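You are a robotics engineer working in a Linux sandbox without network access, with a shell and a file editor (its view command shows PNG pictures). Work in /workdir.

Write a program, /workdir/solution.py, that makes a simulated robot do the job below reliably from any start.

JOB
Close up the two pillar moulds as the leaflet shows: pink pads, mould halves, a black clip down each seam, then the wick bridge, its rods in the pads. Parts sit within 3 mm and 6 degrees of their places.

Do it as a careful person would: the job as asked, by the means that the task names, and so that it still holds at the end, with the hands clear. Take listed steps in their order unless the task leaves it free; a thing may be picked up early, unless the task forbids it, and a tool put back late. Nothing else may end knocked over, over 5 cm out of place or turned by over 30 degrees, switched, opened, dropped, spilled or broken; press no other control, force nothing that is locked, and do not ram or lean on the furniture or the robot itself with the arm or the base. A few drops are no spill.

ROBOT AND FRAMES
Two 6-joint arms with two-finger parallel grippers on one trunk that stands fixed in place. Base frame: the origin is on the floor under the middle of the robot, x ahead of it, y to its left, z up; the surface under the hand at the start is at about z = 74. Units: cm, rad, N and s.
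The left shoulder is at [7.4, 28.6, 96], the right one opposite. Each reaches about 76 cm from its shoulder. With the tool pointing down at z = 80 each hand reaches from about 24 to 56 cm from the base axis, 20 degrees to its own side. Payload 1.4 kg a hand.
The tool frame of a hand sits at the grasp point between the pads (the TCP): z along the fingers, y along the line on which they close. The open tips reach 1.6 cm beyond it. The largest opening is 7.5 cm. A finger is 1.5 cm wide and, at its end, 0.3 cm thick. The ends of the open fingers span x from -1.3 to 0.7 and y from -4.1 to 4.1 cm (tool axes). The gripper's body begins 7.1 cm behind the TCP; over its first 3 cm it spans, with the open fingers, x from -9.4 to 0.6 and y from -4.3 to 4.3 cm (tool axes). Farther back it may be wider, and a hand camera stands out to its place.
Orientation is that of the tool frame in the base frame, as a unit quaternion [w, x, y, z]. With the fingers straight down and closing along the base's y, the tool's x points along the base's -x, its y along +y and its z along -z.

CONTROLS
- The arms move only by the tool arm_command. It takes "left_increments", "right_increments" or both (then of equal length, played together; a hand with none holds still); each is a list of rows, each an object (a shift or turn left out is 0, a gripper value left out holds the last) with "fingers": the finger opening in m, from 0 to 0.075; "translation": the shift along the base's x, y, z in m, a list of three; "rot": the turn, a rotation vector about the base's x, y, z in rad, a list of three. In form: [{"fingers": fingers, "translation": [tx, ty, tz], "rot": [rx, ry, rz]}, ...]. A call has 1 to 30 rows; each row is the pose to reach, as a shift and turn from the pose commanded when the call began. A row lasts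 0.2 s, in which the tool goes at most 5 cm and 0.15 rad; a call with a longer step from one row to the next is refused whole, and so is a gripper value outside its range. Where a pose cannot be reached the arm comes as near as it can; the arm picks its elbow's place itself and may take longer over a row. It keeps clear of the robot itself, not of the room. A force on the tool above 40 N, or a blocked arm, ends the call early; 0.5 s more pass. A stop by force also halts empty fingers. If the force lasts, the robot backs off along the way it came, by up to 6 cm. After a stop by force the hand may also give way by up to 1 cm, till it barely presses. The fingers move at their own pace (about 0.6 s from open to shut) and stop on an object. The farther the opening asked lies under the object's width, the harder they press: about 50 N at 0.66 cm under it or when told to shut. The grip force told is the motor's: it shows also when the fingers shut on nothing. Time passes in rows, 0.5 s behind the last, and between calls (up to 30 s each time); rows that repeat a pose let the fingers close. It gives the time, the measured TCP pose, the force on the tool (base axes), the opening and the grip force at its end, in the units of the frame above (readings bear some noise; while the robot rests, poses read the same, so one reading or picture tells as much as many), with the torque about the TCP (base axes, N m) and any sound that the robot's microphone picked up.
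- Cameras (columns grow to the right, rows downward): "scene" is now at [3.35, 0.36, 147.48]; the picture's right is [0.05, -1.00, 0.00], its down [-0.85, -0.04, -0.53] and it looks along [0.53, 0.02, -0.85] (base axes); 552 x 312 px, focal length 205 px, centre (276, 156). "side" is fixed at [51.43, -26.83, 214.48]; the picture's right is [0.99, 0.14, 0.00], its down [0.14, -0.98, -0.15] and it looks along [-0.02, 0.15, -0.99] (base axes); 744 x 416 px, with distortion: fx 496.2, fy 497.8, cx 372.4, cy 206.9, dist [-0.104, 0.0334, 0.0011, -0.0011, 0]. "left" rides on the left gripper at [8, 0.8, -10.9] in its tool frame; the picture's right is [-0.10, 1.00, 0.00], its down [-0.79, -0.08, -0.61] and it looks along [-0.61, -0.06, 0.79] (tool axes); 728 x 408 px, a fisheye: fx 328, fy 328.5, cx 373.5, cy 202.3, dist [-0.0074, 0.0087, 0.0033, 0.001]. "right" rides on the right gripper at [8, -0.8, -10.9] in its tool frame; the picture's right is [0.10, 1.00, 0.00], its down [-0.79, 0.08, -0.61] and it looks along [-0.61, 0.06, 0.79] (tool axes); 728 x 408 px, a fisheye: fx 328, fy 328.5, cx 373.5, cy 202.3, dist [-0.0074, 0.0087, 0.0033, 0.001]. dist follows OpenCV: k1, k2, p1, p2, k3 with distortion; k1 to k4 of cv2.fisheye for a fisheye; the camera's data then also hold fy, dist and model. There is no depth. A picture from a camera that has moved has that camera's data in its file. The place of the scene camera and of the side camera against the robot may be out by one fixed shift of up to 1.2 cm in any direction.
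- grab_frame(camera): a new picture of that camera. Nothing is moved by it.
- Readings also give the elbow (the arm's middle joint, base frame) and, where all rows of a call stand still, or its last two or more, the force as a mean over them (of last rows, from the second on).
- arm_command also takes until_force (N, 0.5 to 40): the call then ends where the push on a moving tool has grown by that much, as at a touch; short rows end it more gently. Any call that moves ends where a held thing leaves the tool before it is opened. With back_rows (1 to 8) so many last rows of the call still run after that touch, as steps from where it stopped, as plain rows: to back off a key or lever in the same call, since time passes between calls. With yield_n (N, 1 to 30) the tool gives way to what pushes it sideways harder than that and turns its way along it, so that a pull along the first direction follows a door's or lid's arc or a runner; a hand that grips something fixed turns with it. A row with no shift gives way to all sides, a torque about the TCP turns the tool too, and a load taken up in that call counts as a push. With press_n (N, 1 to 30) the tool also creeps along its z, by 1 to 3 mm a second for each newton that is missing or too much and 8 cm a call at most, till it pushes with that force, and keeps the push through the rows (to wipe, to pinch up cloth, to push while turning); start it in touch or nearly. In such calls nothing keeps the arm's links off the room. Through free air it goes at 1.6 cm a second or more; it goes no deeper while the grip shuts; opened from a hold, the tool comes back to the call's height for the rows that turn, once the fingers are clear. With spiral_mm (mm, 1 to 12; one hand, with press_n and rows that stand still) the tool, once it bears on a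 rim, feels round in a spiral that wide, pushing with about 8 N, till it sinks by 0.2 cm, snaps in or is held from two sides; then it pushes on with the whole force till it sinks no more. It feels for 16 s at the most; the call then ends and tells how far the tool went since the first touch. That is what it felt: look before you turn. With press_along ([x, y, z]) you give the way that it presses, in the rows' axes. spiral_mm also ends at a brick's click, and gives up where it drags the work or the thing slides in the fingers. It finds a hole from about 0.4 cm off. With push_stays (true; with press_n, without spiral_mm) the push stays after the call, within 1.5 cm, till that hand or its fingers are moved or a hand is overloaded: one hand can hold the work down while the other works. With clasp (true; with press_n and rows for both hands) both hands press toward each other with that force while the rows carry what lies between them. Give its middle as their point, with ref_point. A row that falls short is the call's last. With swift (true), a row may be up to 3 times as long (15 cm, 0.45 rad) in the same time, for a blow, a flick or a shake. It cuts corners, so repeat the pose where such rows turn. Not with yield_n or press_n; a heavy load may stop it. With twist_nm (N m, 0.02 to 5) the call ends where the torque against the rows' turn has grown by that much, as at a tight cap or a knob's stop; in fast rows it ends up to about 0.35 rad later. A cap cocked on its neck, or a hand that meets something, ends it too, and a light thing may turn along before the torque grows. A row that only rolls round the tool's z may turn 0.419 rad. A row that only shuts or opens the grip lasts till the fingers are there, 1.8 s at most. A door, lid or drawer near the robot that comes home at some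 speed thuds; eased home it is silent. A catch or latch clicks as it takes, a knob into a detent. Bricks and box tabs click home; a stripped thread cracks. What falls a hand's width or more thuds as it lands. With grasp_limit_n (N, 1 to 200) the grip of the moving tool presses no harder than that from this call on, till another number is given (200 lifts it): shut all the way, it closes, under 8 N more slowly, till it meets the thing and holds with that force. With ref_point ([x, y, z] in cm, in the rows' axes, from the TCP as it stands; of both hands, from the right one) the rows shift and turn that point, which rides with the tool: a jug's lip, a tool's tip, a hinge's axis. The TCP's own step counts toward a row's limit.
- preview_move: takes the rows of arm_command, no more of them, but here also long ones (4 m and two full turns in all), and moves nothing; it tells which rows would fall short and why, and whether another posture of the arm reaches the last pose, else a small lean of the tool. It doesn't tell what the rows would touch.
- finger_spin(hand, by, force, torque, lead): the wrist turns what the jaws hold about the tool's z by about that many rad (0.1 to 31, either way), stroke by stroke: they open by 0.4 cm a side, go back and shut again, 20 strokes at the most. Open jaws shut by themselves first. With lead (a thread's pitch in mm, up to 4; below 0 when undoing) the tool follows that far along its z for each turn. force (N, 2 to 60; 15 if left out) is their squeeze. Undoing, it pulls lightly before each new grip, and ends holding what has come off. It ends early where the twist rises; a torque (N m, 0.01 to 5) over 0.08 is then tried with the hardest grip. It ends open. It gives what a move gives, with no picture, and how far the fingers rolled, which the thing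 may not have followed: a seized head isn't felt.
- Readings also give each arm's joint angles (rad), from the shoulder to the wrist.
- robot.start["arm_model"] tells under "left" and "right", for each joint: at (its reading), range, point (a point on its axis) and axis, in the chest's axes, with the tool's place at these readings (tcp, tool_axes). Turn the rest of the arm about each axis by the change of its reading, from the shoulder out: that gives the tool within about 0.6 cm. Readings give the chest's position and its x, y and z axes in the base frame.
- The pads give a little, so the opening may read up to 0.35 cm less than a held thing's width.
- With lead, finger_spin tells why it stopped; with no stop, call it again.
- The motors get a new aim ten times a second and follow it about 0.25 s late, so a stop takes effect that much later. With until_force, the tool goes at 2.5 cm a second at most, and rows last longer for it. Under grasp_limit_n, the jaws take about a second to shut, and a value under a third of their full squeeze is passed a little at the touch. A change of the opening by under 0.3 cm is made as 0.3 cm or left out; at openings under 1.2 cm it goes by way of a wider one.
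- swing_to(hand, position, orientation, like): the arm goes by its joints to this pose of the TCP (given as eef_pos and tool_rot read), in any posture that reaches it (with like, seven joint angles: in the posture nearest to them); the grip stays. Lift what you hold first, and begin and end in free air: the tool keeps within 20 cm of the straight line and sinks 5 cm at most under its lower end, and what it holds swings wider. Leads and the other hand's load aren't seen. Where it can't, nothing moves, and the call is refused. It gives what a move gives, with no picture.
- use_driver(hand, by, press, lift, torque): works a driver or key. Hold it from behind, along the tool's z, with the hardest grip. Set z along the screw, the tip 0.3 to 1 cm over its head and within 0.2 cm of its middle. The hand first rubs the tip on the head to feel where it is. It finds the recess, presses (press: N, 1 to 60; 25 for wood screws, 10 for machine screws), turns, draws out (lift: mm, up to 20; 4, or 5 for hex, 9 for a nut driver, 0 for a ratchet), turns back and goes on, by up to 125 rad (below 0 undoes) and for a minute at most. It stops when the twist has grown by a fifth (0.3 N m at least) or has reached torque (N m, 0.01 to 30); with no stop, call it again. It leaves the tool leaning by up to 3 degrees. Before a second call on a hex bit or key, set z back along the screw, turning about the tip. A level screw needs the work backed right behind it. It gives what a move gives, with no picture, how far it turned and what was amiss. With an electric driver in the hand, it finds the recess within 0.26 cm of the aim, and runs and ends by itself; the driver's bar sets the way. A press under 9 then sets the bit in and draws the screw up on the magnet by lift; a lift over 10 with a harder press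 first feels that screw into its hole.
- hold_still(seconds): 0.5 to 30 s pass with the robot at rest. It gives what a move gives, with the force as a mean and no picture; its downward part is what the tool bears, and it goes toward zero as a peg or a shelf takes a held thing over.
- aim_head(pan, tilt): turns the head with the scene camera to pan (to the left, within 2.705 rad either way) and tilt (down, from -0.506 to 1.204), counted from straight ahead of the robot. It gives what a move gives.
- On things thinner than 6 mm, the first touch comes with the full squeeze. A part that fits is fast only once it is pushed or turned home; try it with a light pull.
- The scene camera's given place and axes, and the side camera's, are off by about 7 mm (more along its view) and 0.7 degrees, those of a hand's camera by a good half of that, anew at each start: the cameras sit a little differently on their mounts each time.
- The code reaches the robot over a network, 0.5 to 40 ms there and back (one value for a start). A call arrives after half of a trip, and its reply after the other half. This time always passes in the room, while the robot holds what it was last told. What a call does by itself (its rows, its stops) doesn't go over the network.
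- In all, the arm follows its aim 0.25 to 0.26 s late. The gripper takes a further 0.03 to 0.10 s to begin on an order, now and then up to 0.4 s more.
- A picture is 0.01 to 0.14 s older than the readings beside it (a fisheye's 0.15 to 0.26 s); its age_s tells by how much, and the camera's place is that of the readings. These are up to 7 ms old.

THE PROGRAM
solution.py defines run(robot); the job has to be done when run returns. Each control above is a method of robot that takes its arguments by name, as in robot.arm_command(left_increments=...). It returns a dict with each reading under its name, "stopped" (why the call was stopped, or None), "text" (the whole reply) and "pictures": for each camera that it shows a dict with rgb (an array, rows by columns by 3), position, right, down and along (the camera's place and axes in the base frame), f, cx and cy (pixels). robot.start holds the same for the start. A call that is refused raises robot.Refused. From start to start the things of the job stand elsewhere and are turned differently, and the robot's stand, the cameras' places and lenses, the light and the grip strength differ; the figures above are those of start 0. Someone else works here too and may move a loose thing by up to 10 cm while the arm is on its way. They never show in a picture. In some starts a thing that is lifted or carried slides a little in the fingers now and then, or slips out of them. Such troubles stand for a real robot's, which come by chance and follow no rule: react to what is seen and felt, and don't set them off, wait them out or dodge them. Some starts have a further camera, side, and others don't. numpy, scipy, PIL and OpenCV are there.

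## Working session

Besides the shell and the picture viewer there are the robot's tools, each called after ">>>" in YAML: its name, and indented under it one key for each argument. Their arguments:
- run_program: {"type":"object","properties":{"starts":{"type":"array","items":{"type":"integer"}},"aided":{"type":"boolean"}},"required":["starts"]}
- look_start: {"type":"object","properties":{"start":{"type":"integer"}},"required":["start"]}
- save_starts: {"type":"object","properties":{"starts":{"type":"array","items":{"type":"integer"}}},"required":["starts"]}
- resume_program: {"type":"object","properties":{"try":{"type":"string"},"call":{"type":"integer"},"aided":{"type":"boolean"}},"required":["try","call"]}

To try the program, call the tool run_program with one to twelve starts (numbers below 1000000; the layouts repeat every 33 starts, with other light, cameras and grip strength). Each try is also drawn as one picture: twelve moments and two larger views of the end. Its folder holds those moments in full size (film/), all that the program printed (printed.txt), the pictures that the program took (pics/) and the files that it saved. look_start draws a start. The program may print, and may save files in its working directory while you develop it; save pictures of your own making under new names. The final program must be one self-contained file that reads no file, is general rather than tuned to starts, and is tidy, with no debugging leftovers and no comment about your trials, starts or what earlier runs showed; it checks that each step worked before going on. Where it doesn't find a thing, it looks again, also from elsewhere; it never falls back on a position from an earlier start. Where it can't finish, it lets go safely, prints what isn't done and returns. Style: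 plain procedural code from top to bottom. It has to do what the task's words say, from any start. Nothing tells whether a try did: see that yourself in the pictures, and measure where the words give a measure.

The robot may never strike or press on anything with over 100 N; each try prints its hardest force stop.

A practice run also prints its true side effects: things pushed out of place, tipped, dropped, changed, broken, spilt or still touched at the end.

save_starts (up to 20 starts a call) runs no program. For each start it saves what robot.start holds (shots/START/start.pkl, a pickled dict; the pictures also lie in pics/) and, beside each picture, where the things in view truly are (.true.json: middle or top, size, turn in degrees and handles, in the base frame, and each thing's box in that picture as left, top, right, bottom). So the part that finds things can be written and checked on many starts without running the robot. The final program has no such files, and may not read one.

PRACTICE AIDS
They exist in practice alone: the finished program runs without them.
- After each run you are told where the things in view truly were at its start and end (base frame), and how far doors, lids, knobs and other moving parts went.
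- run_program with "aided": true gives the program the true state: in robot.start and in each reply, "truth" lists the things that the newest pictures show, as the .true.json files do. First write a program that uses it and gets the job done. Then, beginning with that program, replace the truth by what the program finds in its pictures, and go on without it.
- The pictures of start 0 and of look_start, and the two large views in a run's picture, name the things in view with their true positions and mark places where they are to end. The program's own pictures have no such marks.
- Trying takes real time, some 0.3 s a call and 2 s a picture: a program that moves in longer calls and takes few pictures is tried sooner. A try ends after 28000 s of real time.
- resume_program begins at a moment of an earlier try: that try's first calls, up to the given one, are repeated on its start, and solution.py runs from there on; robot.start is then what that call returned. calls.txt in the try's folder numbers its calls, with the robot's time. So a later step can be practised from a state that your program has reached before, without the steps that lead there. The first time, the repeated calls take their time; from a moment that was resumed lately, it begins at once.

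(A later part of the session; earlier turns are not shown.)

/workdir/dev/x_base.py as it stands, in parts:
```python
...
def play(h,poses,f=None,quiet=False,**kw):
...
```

View /workdir/v/a.png

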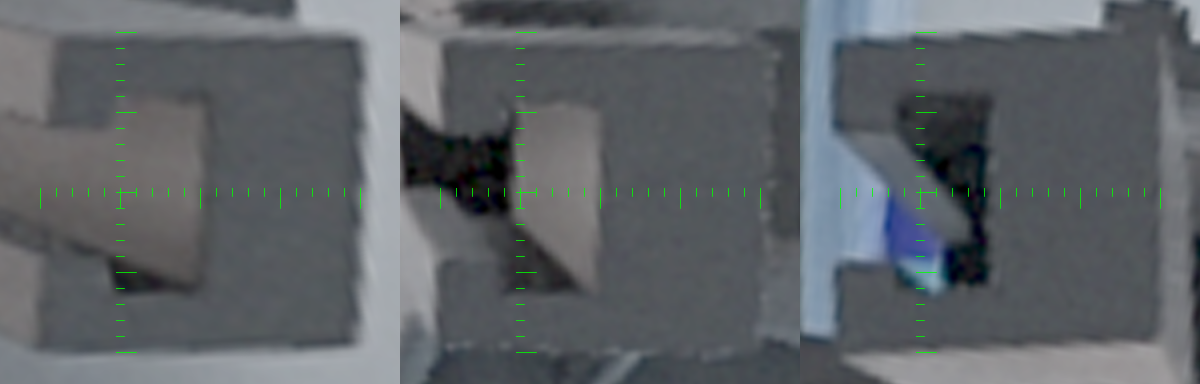

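```bash
cd /workdir; mkdir -p dev/src
cat > dev/src/1_geometry.py <<'E'
"""Close up the two pillar moulds: pads, rear halves, front halves, seam clips, wick bridge.

Every part has a shape model. The edges of these models are fitted to each picture, and one
Kalman filter keeps the poses of all parts together with the error of each hand's readings.
A part is gripped so that the arm can both pick it up and seat it, and is steered into its
seat by the hand's camera. Units are cm and rad; a pose is a 4 x 4 matrix.
"""
import functools
import itertools
import time

import cv2
import numpy as np
from scipy.linalg import block_diag
from scipy.spatial.transform import Rotation

TABLE = 74.0
X, Y, Z = np.eye(3)
DEG = np.pi / 180


# ---------------------------------------------------------------- poses

def pose(position=(0, 0, 0), turn=(0, 0, 0)):
    """The pose with this position and rotation vector."""
    T = np.eye(4)
    T[:3, :3] = cv2.Rodrigues(np.array(turn, float))[0]
    T[:3, 3] = position
    return T


def pose_from_axes(position, x, y, z):
    """The pose with this position and, as nearly as can be, these axes."""
    left, _, right = np.linalg.svd(np.column_stack([x, y, z]))
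    T = pose(position)
    T[:3, :3] = left @ right
    return T


def inverse(T):
    return np.linalg.inv(T)


def apply(T, points):
    return np.asarray(points, float) @ T[:3, :3].T + T[:3, 3]


def nudged(T, step):
    """T shifted by step[:3] and turned about its own origin by step[3:]."""
    moved = pose(turn=step[3:]) @ T
    moved[:3, 3] = T[:3, 3] + step[:3]
    return moved


def step_between(start, end):
    """The step that nudges start onto end."""
    turn = Rotation.from_matrix(end[:3, :3] @ start[:3, :3].T).as_rotvec()
    return np.r_[end[:3, 3] - start[:3, 3], turn]


def apart(start, end):
    """Distance and angle between two poses."""
    step = step_between(start, end)
    return np.linalg.norm(step[:3]), np.linalg.norm(step[3:])


def turned_about(T, pivot, turn):
    return pose(pivot, turn) @ pose(-np.asarray(pivot)) @ T


def raised(T, height):
    return pose(Z * height) @ T


def unit(vectors):
    return vectors / (np.linalg.norm(vectors, axis=-1, keepdims=True) + 1e-12)


# ---------------------------------------------------------------- arm kinematics

SIDE = {"left": 1, "right": -1}
SHOULDER = {hand: np.array([6.0, 30.0 * side, 96.0]) for hand, side in SIDE.items()}
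SHOULDER_OUT, UPPER_ARM, WRIST_LINK = 2.0, 26.4, 7.4
FOREARM, FOREARM_BEND = np.hypot(24.5, 6.0), np.arctan2(6.0, 24.5)
WRIST_TO_TCP = np.array([4.4, 0.0, 16.63])
JOINT_LOW = np.array([-2.0, -1.536, 0.035, -1.536, -1.536, -2.059])
JOINT_HIGH = np.array([2.0, 2.059, 3.054, 1.536, 1.536, 2.059])


def tool_pose(hand, joints):
    """The tool's pose for heading, shoulder, elbow, wrist pitch, wrist yaw and roll."""
    heading, shoulder, elbow, pitch, yaw, roll = joints
    slopes = np.array([shoulder, shoulder + elbow - FOREARM_BEND, shoulder + elbow + pitch])
    links = np.array([UPPER_ARM, FOREARM, WRIST_LINK])
    wrist = pose([SHOULDER_OUT + links @ np.sin(slopes), 0, links @ np.cos(slopes)], Y * slopes[2])
    return (pose(SHOULDER[hand], Z * heading) @ wrist @ pose(turn=X * yaw) @ pose(turn=Z * roll)
            @ pose(WRIST_TO_TCP))


def solve_arm(hand, poses):
    """Joints for one tool pose or many, and the room left to the arm's limits (below 0: out of reach)."""
    R = poses[..., :3, :3]
    wrist = poses[..., :3, 3] - R @ WRIST_TO_TCP - SHOULDER[hand]
    heading = np.arctan2(wrist[..., 1], wrist[..., 0])
    cos, sin = np.cos(heading)[..., None], np.sin(heading)[..., None]
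    outward = cos * R[..., 0, :] + sin * R[..., 1, :]
    across = cos * R[..., 1, :] - sin * R[..., 0, :]
    slope = np.arctan2(outward[..., 2], R[..., 2, 2]) % (2 * np.pi)
    out = np.hypot(wrist[..., 0], wrist[..., 1]) - SHOULDER_OUT - WRIST_LINK * np.sin(slope)
    up = wrist[..., 2] - WRIST_LINK * np.cos(slope)
    span = np.hypot(out, up)
    bend = np.arccos(np.clip((span ** 2 - UPPER_ARM ** 2 - FOREARM ** 2) / (2 * UPPER_ARM * FOREARM), -1, 1))
    shoulder = np.arctan2(out, up) - np.arctan2(FOREARM * np.sin(bend), UPPER_ARM + FOREARM * np.cos(bend))
    elbow = bend + FOREARM_BEND
    joints = np.stack([heading, shoulder, elbow, slope - shoulder - elbow,
                       -np.arcsin(np.clip(across[..., 2], -1, 1)),
                       np.arctan2(across[..., 0], across[..., 1])], -1)
    room = np.minimum(joints - JOINT_LOW, JOINT_HIGH - joints).min(-1) - 0.025
    return joints, np.minimum(room, (UPPER_ARM + FOREARM - 0.25 - span) / 20)


E
cat > dev/src/2_shapes.py <<'E'
# ---------------------------------------------------------------- shapes of the parts

TEAL, ORANGE, PINK, WOOD, DARK, UNMODELLED, BACKGROUND = range(7)
PLATE_TOP, LEDGE, RIM_TOP = 1.0, 1.6, 2.4
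PAD_HEIGHT, HALF_HEIGHT, CLIP_HEIGHT, CLIP_CAP, ROD_LENGTH = 2.5, 9.0, 4.4, 0.2, 9.0
WALL, FLANGE_END, CLIP_OUT = 0.3, 4.7, 4.8
SOCKET_X = {6: -6.8, 4: 6.8}     # the moulds go by their number of sides
APOTHEM = {6: 2.2, 4: 2.0}
MOULD_COLOUR = {6: TEAL, 4: ORANGE}
BRIDGE_IN_BLOCK = 0.6
# Sections of a finger from its root to its tip: z, back x, front x, thickness.
FINGER = np.array([[-7.1, -7.0, 0.9, 2.35], [-5.28, -5.7, 0.88, 2.15], [-1.2, -2.6, 0.65, 0.72],
                   [0.0, -1.6, 0.72, 0.46], [1.6, -0.25, 0.69, 0.16]])


def half_ring(sides, apothem, gap=0.0):
    """Corners of the y > gap half of a regular polygon, from +x round to -x."""
    angles = np.arange(sides // 2 + 1) * 2 * np.pi / sides
    corners = apothem / np.cos(np.pi / sides) * np.c_[np.cos(angles), np.sin(angles)]
    corners[0] += (corners[1] - corners[0]) * gap / corners[1, 1]
    corners[-1] = corners[0] * [-1, 1]
    return corners


def swept(rails, ends=True):
    """Quads between neighbouring rails, each rail being a flat line and its height."""
    grid = np.array([np.c_[line, np.full(len(line), z)] for line, z in rails])
    quads = [[a[i], a[i + 1], b[i + 1], b[i]]
             for a, b in zip(grid, np.roll(grid, -1, 0)) for i in range(grid.shape[1] - 1)]
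    return np.array(quads + ([grid[:, 0], grid[::-1, -1]] if ends else []))


def wall(outer, inner, bottom, top, ends=True):
    return swept([(outer, bottom), (outer, top), (inner, top), (inner, bottom)], ends)


def box(x0, x1, y0, y1, z0, z1):
    return wall([[x1, y0], [x1, y1]], [[x0, y0], [x0, y1]], z0, z1)


def with_twin(quads):
    return np.r_[quads, quads * [-1, -1, 1]]


def face_normals(quads):
    return unit(np.cross(quads[:, 2] - quads[:, 0], quads[:, 3] - quads[:, 1]))


def edge_marks(quads, colours):
    """Points along the sharp edges of a shape, with the direction and number of each one's edge."""
    normals, edges, marks = face_normals(quads), {}, [np.zeros((0, 7))]
    for face in np.flatnonzero(colours != UNMODELLED):
        corners = [tuple(corner) for corner in np.round(quads[face], 3)]
        for ends in zip(corners, corners[1:] + corners[:1]):
            edges.setdefault(tuple(sorted(ends)), []).append(face)
    for number, (ends, faces) in enumerate(edges.items()):
        start, end = np.array(ends)
        length = np.linalg.norm(end - start)
        if length > 0.35 and (len(faces) == 1 or normals[faces[0]] @ normals[faces[1]] < 0.9):
            count, along = max(1, int((length - 0.2) / 0.25)), (end - start) / length
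            offsets = 0.1 + (length - 0.2) * (np.arange(count) + 0.5) / count
            marks.append(np.c_[start + offsets[:, None] * along, np.tile(np.r_[along, number], (count, 1))])
    return np.concatenate(marks)


def surface_points(quads, spacing):
    """Points spread over the faces of a shape, for keeping clear of it."""
    points = []
    for a, b, c, d in quads:
        u = np.linspace(0, 1, 2 + int(np.linalg.norm(b - a) / spacing))[:, None, None]
        v = np.linspace(0, 1, 2 + int(np.linalg.norm(d - a) / spacing))[None, :, None]
        points.append(((a + (b - a) * u) * (1 - v) + (d + (c - d) * u) * v).reshape(-1, 3))
    points = np.concatenate(points)
    return points[np.unique(np.round(points / 0.25), axis=0, return_index=True)[1]]


def make_shape(*pieces):
    """A shape from pairs of quads and their colour."""
    quads = np.concatenate([piece for piece, _ in pieces])
    colours = np.concatenate([np.full(len(piece), colour) for piece, colour in pieces])
    corners = np.unique(np.round(quads.reshape(-1, 3), 3), axis=0)
    low, high = corners.min(0), corners.max(0)
    return {"quads": quads, "colours": colours, "normals": face_normals(quads), "corners": corners,
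            "marks": edge_marks(quads, colours), "middle": (low + high) / 2, "half size": (high - low) / 2,
            "radius": np.linalg.norm(corners - (low + high) / 2, axis=1).max()}


def base_shape():
    pieces = [(box(-13.5, 13.5, -5.5, 5.5, 0, PLATE_TOP), DARK)]
    for sides, inner in APOTHEM.items():
        ledge = wall(half_ring(sides, inner + 0.98), half_ring(sides, inner + 0.05), PLATE_TOP, LEDGE, False)
        rim = wall(half_ring(sides, inner + 0.97, 0.41), half_ring(sides, inner + 0.4, 0.41), LEDGE, RIM_TOP)
        pieces += [(with_twin(ledge) + X * SOCKET_X[sides], DARK),
                   (with_twin(rim) + X * SOCKET_X[sides], MOULD_COLOUR[sides])]
    return make_shape(*pieces)


def pad_shape(sides):
    size = APOTHEM[sides] - 0.05
    section = [(size, 0), (size, PAD_HEIGHT - 0.2), (size - 0.15, PAD_HEIGHT), (0.63, PAD_HEIGHT), (0.02, 0)]
    return make_shape((with_twin(swept([(half_ring(sides, r), z) for r, z in section], False)), PINK))


def half_shape(sides):
    bead = np.array([[FLANGE_END, 0.48], [FLANGE_END - 0.39, 0.48], [FLANGE_END - 0.4, WALL - 0.02]])
    seam = bead * [1, 0]
    outer = np.r_[bead, half_ring(sides, APOTHEM[sides] + WALL - 0.02, WALL - 0.02), bead[::-1] * [-1, 1]]
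    inner = np.r_[seam, half_ring(sides, APOTHEM[sides]), seam[::-1] * [-1, 1]]
    return make_shape((wall(outer, inner, 0, HALF_HEIGHT), MOULD_COLOUR[sides]))


def clip_shape():
    """A channel that is open towards -x and closed at the top."""
    outer = [[-1, -0.94], [1, -0.94], [1, 0.94], [-1, 0.94]]
    inner = [[-1, -0.4], [0, -0.4], [0, 0.4], [-1, 0.4]]
    cap = box(-1, 0, -0.4, 0.4, CLIP_HEIGHT - CLIP_CAP, CLIP_HEIGHT)
    return make_shape((wall(outer, inner, 0, CLIP_HEIGHT), DARK), (cap, DARK))


def bridge_pieces(lift):
    bar = box(-12.4, 12.4, -0.79, 0.79, ROD_LENGTH, ROD_LENGTH + 1.3)
    rods = with_twin(box(6.65, 6.95, -0.15, 0.15, 0, ROD_LENGTH))
    return (bar + Z * lift, WOOD), (rods + Z * lift, UNMODELLED)


@functools.lru_cache(maxsize=None)
def gripper_shape(opening):
    rails = [([[back, 0], [front, 0], [front, thick], [back, thick], [back, 0]], z)
             for z, back, front, thick in FINGER]
    sides = swept(rails, False)[:-4] + Y * opening / 2
    root, blade = sides[:4], np.r_[sides[4:], sides[None, -4:, 3]]
    reach = opening / 2 + 2.6
    return make_shape((blade, DARK), (blade[:, ::-1] * [1, -1, 1], DARK),
                      (root, UNMODELLED), (root[:, ::-1] * [1, -1, 1], UNMODELLED),
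                      (box(-9.4, 1.0, -reach, reach, -8.0, -6.6), UNMODELLED),
                      (box(-9.4, 0.8, -4.7, 4.7, -20.0, -7.5), UNMODELLED))


BLOCK = (box(-8.8, 8.8, -2.8, 2.8, 0, 4), WOOD)
SHAPES = {"base": base_shape(), "pad6": pad_shape(6), "pad4": pad_shape(4),
          "half6": half_shape(6), "half4": half_shape(4), "clip": clip_shape(),
          "unread clip": make_shape((box(-0.97, 0.97, -0.97, 0.97, 0, CLIP_HEIGHT), DARK)),
          "bridge": make_shape(*bridge_pieces(0)), "block": make_shape(BLOCK),
          "loaded block": make_shape(BLOCK, *bridge_pieces(BRIDGE_IN_BLOCK)),
          "robot stand": make_shape((box(-8, 17.8, -45, 45, 81, 85.3), UNMODELLED))}
CLOUDS = {kind: surface_points(shape["quads"], 3.0 if kind == "robot stand" else 0.9)
          for kind, shape in SHAPES.items()}


E
cat > dev/src/3_bodies.py <<'E'
# ---------------------------------------------------------------- what is known of the world
# A body is a thing, a camera mount or a pair of fingers. Its pose "T" counts from its parent,
# or from its "reading" if it has none. WORLD["cov"] is the joint covariance of all these poses.

WORLD = {}


def spread(across, height, tilt, turn):
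    """Covariance of a pose from its deviations in cm and degrees."""
    return np.diag(np.array([across, across, height, tilt * DEG, tilt * DEG, turn * DEG]) ** 2)


def add_body(kind, T, cov, parent=None, **notes):
    body = {"kind": kind, "number": len(WORLD["bodies"]), "T": T, "parent": parent, "reading": np.eye(4),
            "state": "fixed", "seen": 0, "agrees": 0.0, **notes}
    WORLD["bodies"].append(body)
    WORLD["cov"] = block_diag(WORLD["cov"], cov)
    return body


def rows_of(bodies):
    return np.concatenate([6 * body["number"] + np.arange(6) for body in bodies])


def cov_of(bodies):
    return WORLD["cov"][np.ix_(rows_of(bodies), rows_of(bodies))]


def loosen(body, cov):
    """Allow for the body having moved a little."""
    WORLD["cov"][np.ix_(rows_of([body]), rows_of([body]))] += cov


def relocate(body, world_pose, cov, parent=None):
    """Forget where the body was and begin anew from this pose."""
    body["T"] = world_pose if parent is None else inverse(place(parent)) @ world_pose
    body["parent"] = parent
    WORLD["cov"][rows_of([body])] = 0
    WORLD["cov"][:, rows_of([body])] = 0
    loosen(body, cov)


def frame_of(body):
    return body["reading"] if body["parent"] is None else place(body["parent"])


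def place(body):
    return frame_of(body) @ body["T"]


def rides_on(body, carrier):
    return body is carrier or (body["parent"] is not None and rides_on(body["parent"], carrier))


def shape_of(body):
    if body["kind"] == "fingers":
        return gripper_shape(round(body["opening"] * 25) / 25)
    return SHAPES.get(body["kind"])


def middle_of(body):
    return apply(place(body), shape_of(body)["middle"])


def solids():
    """The bodies that have a shape and a known place."""
    return [body for body in WORLD["bodies"] if body["state"] != "lost" and shape_of(body)]


def things(*states):
    return [body for body in WORLD["bodies"] if body["state"] in states]


def on_support(kind, T, level=TABLE):
    """T moved up or down till the thing rests on this level."""
    return raised(T, level - apply(T, SHAPES[kind]["corners"])[:, 2].min())


E
cat > dev/src/4_vision.py <<'E'
# ---------------------------------------------------------------- pictures

def soft(value, width):
    """A smooth step from 0 to 1 where the value passes 0."""
    return np.clip(0.5 + value * np.float32(0.2 / width), 0, 1)


def make_view(picture, eye, mount):
    """A picture with, for each pixel, how well it fits each colour. The table top is the white card."""
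    rgb = np.asarray(picture["rgb"], np.float32)
    logs = np.log(cv2.GaussianBlur(rgb, (0, 0), 0.7) + 4)
    some = logs[::4, ::4].reshape(-1, 3)
    some = some[(abs(some[:, 0] - some[:, 1] - 0.1) < 0.09) & (abs(some[:, 1] - some[:, 2] - 0.16) < 0.08)]
    if len(some) > 400:
        some = some[some[:, 1] > np.percentile(some[:, 1], 90) - 0.35]
        some = some[some[:, 1] - some[:, 2] > np.percentile(some[:, 1] - some[:, 2], 80) - 0.06]
        eye["white"] = np.median(some, 0)
    red, green, blue = cv2.split(logs - eye["white"])
    a, b, light = red - green, green - blue, np.maximum(np.maximum(red, green), blue)
    colours = [soft(-a - 0.35, 0.07) * soft(0.24 - abs(b + 0.13), 0.03),
               soft(a - 0.27, 0.03) * soft(b - 0.1, 0.05) * soft(b - a + 0.25, 0.03),
               soft(a - b - 0.45, 0.08) * soft(a + 0.8 * b, 0.03) * soft(-b - 0.1 * a, 0.02),
               soft(a + b - 0.24, 0.04) * soft(0.28 - a, 0.02) * soft(0.15 - abs(b - a - 0.09), 0.02),
               soft(-light - 0.42, 0.08) * soft(a + 0.33, 0.06) * soft(0.17 - a, 0.04)
               * np.maximum(soft(-light - 0.8, 0.08), soft(-a - b - 0.08, 0.03))]
    linear = cv2.GaussianBlur((rgb / np.exp(eye["white"])) ** 2, (0, 0), 0.5)
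    return {"picture": picture, "eye": eye, "mount": mount, "colours": colours, "linear": linear,
            "tint": (a, b, light), "size": np.array(rgb.shape[1::-1])}


def camera_of(view):
    return place(view["eye"]) @ view["mount"]


def lens(view, points):
    """Pixels of points given in the camera's axes."""
    picture = view["picture"]
    if picture.get("model") == "fisheye":
        off_axis = np.hypot(points[..., 0], points[..., 1]) + 1e-9
        angle = np.arctan2(off_axis, points[..., 2])
        scale = angle * np.polyval(np.r_[picture["dist"][::-1], 1], angle ** 2) / off_axis
    else:
        scale = 1 / np.maximum(points[..., 2], 1e-3)
    focal = np.array([picture["f"], picture.get("fy", picture["f"])])
    return points[..., :2] * scale[..., None] * focal + [picture["cx"], picture["cy"]]


def project(view, points):
    return lens(view, apply(inverse(camera_of(view)), points))


def on_level(view, pixels, level):
    """Where the rays through these pixels meet a level; far away if they never do."""
    picture, camera = view["picture"], camera_of(view)
    flat = (np.asarray(pixels, float) - [picture["cx"], picture["cy"]]) / picture["f"]
    depth = np.ones(flat.shape[:-1] + (1,))
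    if picture.get("model") == "fisheye":
        bent = np.linalg.norm(flat, axis=-1, keepdims=True) + 1e-9
        depth = bent / np.tan(bent / np.polyval(np.r_[picture["dist"][::-1], 1], bent ** 2))
    rays = np.concatenate([flat, depth], -1) @ camera[:3, :3].T
    return camera[:3, 3] + rays * (level - camera[2, 3]) / np.minimum(rays[..., 2:], -1e-3)


def in_picture(view, pixels, border=4):
    inside = ((pixels > border) & (pixels < view["size"] - 1 - border)).all(-1)
    if view["picture"].get("model") == "fisheye":
        inside &= np.linalg.norm(pixels - view["size"] / 2, axis=-1) < 0.47 * view["size"][0]
    return inside


def pixels_per_cm(view, point):
    return view["picture"]["f"] / np.linalg.norm(point - camera_of(view)[:3, 3], axis=-1)


def sample(image, pixels, how=cv2.INTER_LINEAR):
    return cv2.remap(image, pixels.astype(np.float32), None, how, borderMode=cv2.BORDER_REPLICATE)


def sample_colours(view, colours, pixels):
    """How well each row of pixels fits the colour given for that row."""
    fits = np.zeros(pixels.shape[:2], np.float32)
    for colour in set(colours):
        fits[colours == colour] = sample(view["colours"][colour], pixels[colours == colour])
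    return fits


# ---------------------------------------------------------------- fitting the shapes to a picture

def cast(view, rays):
    """Depth, colour and normal of the first face that each ray from the camera meets."""
    depth, colour, normal = np.full(len(rays), 1e4), np.full(len(rays), BACKGROUND), np.zeros((len(rays), 3))
    to_camera = inverse(camera_of(view))
    for body in solids():
        shape, T = shape_of(body), to_camera @ place(body)
        middle = apply(T, shape["middle"])
        gap = middle @ middle - shape["radius"] ** 2
        near = np.flatnonzero(rays @ middle > np.sqrt(gap)) if gap > 0 else np.arange(len(rays))
        if not len(near):
            continue
        quads, normals = apply(T, shape["quads"]), shape["normals"] @ T[:3, :3].T
        offsets = (normals * quads[:, 0]).sum(1)
        facing = np.flatnonzero(offsets < 0)
        if not len(facing):
            continue
        fences = np.cross(quads[facing], np.roll(quads[facing], -1, 1))
        inside = np.ones((len(near), len(facing)), bool)
        for side in range(4):
            inside &= rays[near] @ fences[:, side].T <= 0
        ray, face = np.nonzero(inside)
        ray, face = near[ray], facing[face]
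        reach = offsets[face] / np.minimum((rays[ray] * normals[face]).sum(1), -1e-9)
        np.minimum.at(depth, ray, reach)
        first = reach <= depth[ray]
        colour[ray[first]], normal[ray[first]] = shape["colours"][face[first]], normals[face[first]]
    return depth, colour, normal


def pick_rows(table, rows):
    return {name: column[rows] for name, column in table.items()}


def visible_marks(view, bodies):
    """The edge marks of these bodies that the picture should show, with the colours on either side."""
    to_camera, focal, parts = inverse(camera_of(view)), view["picture"]["f"], [np.zeros((0, 11))]
    for body in bodies:
        T, marks = to_camera @ place(body), shape_of(body)["marks"]
        marks = marks[::int(np.ceil(6 / pixels_per_cm(view, middle_of(body))))]
        parts.append(np.c_[marks[:, :3], apply(T, marks[:, :3]), marks[:, 3:6] @ T[:3, :3].T,
                           marks[:, 6] + 1000 * body["number"], np.full(len(marks), body["number"])])
    rows = np.concatenate(parts)
    rows = rows[in_picture(view, lens(view, rows[:, 3:6]))
                & (np.linalg.norm(np.cross(unit(rows[:, 3:6]), rows[:, 6:9]), axis=1) > 0.25)]
    points, along = rows[:, 3:6], rows[:, 6:9]
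    rays, distance, pixels = unit(points), np.linalg.norm(points, axis=1), lens(view, points)
    sideways = unit(np.cross(rays, along)) / focal
    beside = np.concatenate([unit(rays + sideways * offset) for offset in (-2.2, -0.3, 0.3, 2.2)])
    depth, colour, normal = cast(view, beside)
    depth, colour, normal = depth.reshape(4, -1), colour.reshape(4, -1), normal.reshape(4, -1, 3)
    outline = colour[1] != colour[2]
    alone = (abs(normal[0] - normal[1]).sum(1) < 0.1) & (abs(normal[3] - normal[2]).sum(1) < 0.1)
    crease = alone & ((normal[1] * normal[2]).sum(1) < 0.9)
    usable = ((abs(np.minimum(depth[1], depth[2]) - distance) < 0.2 + distance / focal) & (outline | crease)
              & (colour[0] == colour[1]) & (colour[3] == colour[2]) & (colour != UNMODELLED).all(0))
    across = unit((lens(view, points + along * 0.01) - pixels)[:, ::-1] * [1, -1])
    across *= np.sign((across * (lens(view, rays + sideways) - pixels)).sum(1))[:, None]
    return pick_rows({"local": rows[:, :3], "edge": rows[:, 9].astype(int), "owner": rows[:, 10].astype(int),
                      "across": across, "before": colour[1], "after": colour[2], "outline": outline,
                      "noise": np.hypot(np.where(alone & outline, 0.3, 0.5), 0.015 * focal / distance)}, usable)


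def mark_points(marks):
    points = np.zeros_like(marks["local"])
    for number in set(marks["owner"]):
        own = marks["owner"] == number
        points[own] = apply(place(WORLD["bodies"][number]), marks["local"][own])
    return points


def pixel_motion(view, marks, bodies):
    """The marks' pixels, and how they move when each of these bodies is nudged."""
    points = mark_points(marks)
    pixels = project(view, points)
    slope = np.stack([(project(view, points + 1e-3 * axis) - pixels) * 1e3 for axis in (X, Y, Z)], 2)
    motion = np.zeros((len(points), 2, 6 * len(bodies)))
    for column, body in enumerate(bodies):
        riders = np.array([rides_on(other, body) for other in WORLD["bodies"]])
        share = riders[marks["owner"]].astype(float) - (body is view["eye"])
        moved, axes = share != 0, frame_of(body)[:3, :3]
        shift = slope[moved] * share[moved, None, None]
        turn = np.cross((points[moved] - place(body)[:3, 3])[:, None], shift)
        motion[moved, :, 6 * column:6 * column + 6] = np.concatenate([shift @ axes, turn @ axes], 2)
    return pixels, motion


def find_edges(view, marks, pixels, reach):
    """For each mark, how far across it lies the nearest strong edge of the right colours, and if any does."""
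    reach = np.broadcast_to(reach, len(pixels))[:, None]
    steps = np.arange(-np.ceil(reach.max()) - 2.5, np.ceil(reach.max()) + 2.6, 0.5)
    line = pixels[:, None] + steps[:, None] * marks["across"][:, None]
    along = marks["across"][:, None, ::-1] * [0.7, -0.7]
    profile = sum(sample(view["linear"], line + side * along, cv2.INTER_CUBIC) for side in (-1, 1)) / 2
    level = np.sqrt(np.maximum((profile[:, 5:-3] + profile[:, 3:-5]).sum(2) / 6, 0.02))
    change = np.linalg.norm(profile[:, 5:-3] - profile[:, 3:-5], axis=2)
    fits = []
    for own, other in ((marks["before"], marks["after"]), (marks["after"], marks["before"])):
        fit = sample_colours(view, np.where(own == BACKGROUND, other, own), line)
        fits.append(np.where(own[:, None] == BACKGROUND, 1 - fit, fit))
    gate, steps, rows = fits[0][:, :-8] * fits[1][:, 8:], steps[4:-4], np.arange(len(pixels))
    peak = (change >= np.roll(change, 1, 1)) & (change > np.roll(change, -1, 1)) & (abs(steps) <= reach)
    score = change / level * gate * (gate > 0.2) * peak * np.exp(-0.7 * (steps / reach) ** 2)
    best = score.argmax(1).clip(1, len(steps) - 2)
    low, top, high = change[rows, best - 1], change[rows, best], change[rows, best + 1]
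    offset = steps[best] + 0.25 * (low - high) / np.minimum(low - 2 * top + high, -1e-6)
    found = (score[rows, best] > 0.045) & (marks["outline"] | (reach[:, 0] < 4))
    return np.where(found, offset, 0), found


def rough_fit(view, marks, body):
    """Try many poses of one body within its uncertainty and keep the one whose outlines part the colours best."""
    pixels, motion = pixel_motion(view, marks, [body])
    rows = np.flatnonzero(marks["outline"] & motion.any((1, 2)))
    if len(rows) < 12:
        return
    rows = rows[::1 + len(rows) // 300]
    marks, pixels = pick_rows(marks, rows), pixels[rows]
    root = np.linalg.cholesky(cov_of([body]))
    motion = (motion[rows] @ root).astype(np.float32)
    blur = np.median(np.linalg.norm(motion, axis=(1, 2)))
    colour = np.minimum(marks["before"], marks["after"])
    inward = (marks["across"] * np.where(marks["after"] == colour, 1, -1)[:, None])[:, None]
    weight = np.bincount(marks["owner"])[marks["owner"]] ** -0.5
    dice, best, scatter, width = np.random.default_rng(0), np.zeros(6), np.eye(6) * 1.5, blur / 3
    while width > 1.2:
        tries = np.r_[[best], dice.multivariate_normal(best, scatter, 700)]
        spots = pixels[:, None] + (motion @ tries.T.astype(np.float32)).transpose(0, 2, 1)
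        depth = inward * dice.uniform(1.5, 1.5 + width, (len(rows), 1, 1))
        parted = sample_colours(view, colour, spots + depth) * (1 - sample_colours(view, colour, spots - depth))
        score = weight @ parted / weight.sum() - 0.003 * (tries ** 2).sum(1)
        good = tries[np.argsort(-score)[:25]]
        best, scatter, width = good[0], 0.7 * np.cov(good.T) + 0.05 * scatter, width * 0.6
    body["T"] = nudged(body["T"], root @ best)


def fine_fit(view, marks, bodies, expected, cov, reaches):
    """Move the bodies till the marks lie on the picture's edges. Returns their new covariance."""
    if not len(marks["owner"]):
        return cov
    prior = np.linalg.inv(cov)
    share = np.minimum(1, 2 / np.bincount(marks["edge"])[marks["edge"]])
    for most in reaches:
        pixels, motion = pixel_motion(view, marks, bodies)
        slope = (motion * marks["across"][:, :, None]).sum(1)
        reach = np.clip(3 * np.sqrt(((slope @ cov) * slope).sum(1)), 2, most)
        offset, found = find_edges(view, marks, pixels, reach)
        pull = prior @ np.concatenate([step_between(body["T"], T) for body, T in zip(bodies, expected)])
        noise, left = np.maximum(marks["noise"], reach / 7), offset
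        for tolerance in (0.7, 0.4, 0.3):
            weight = found * share / noise ** 2 / (1 + (left / (tolerance * reach)) ** 2) ** 2
            information = prior + slope.T @ (slope * weight[:, None])
            step = np.linalg.solve(information, pull + slope.T @ (weight * offset))
            left = offset - slope @ step
        for body, own in zip(bodies, step.reshape(-1, 6)):
            body["T"] = nudged(body["T"], own)
    cov = np.linalg.inv(information)
    return (cov + cov.T) / 2


def grade(view, marks, bodies):
    """Note for each body how many outline marks are in view and what share of them lie on edges."""
    good = np.zeros(len(marks["owner"]))
    if len(good):
        offset, found = find_edges(view, marks, project(view, mark_points(marks)), 2.5)
        good = found * np.exp(-0.5 * (offset / (0.6 + marks["noise"])) ** 2)
    for body in bodies:
        own = marks["owner"] == body["number"]
        body["seen"] = int((own & marks["outline"]).sum())
        body["agrees"] = good[own & marks["outline"]].sum() / max(body["seen"], 1)
        body["creases"] = good[own & ~marks["outline"]].sum() / ((own & ~marks["outline"]).sum() + 5)


E
```

```text
(no output)
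```

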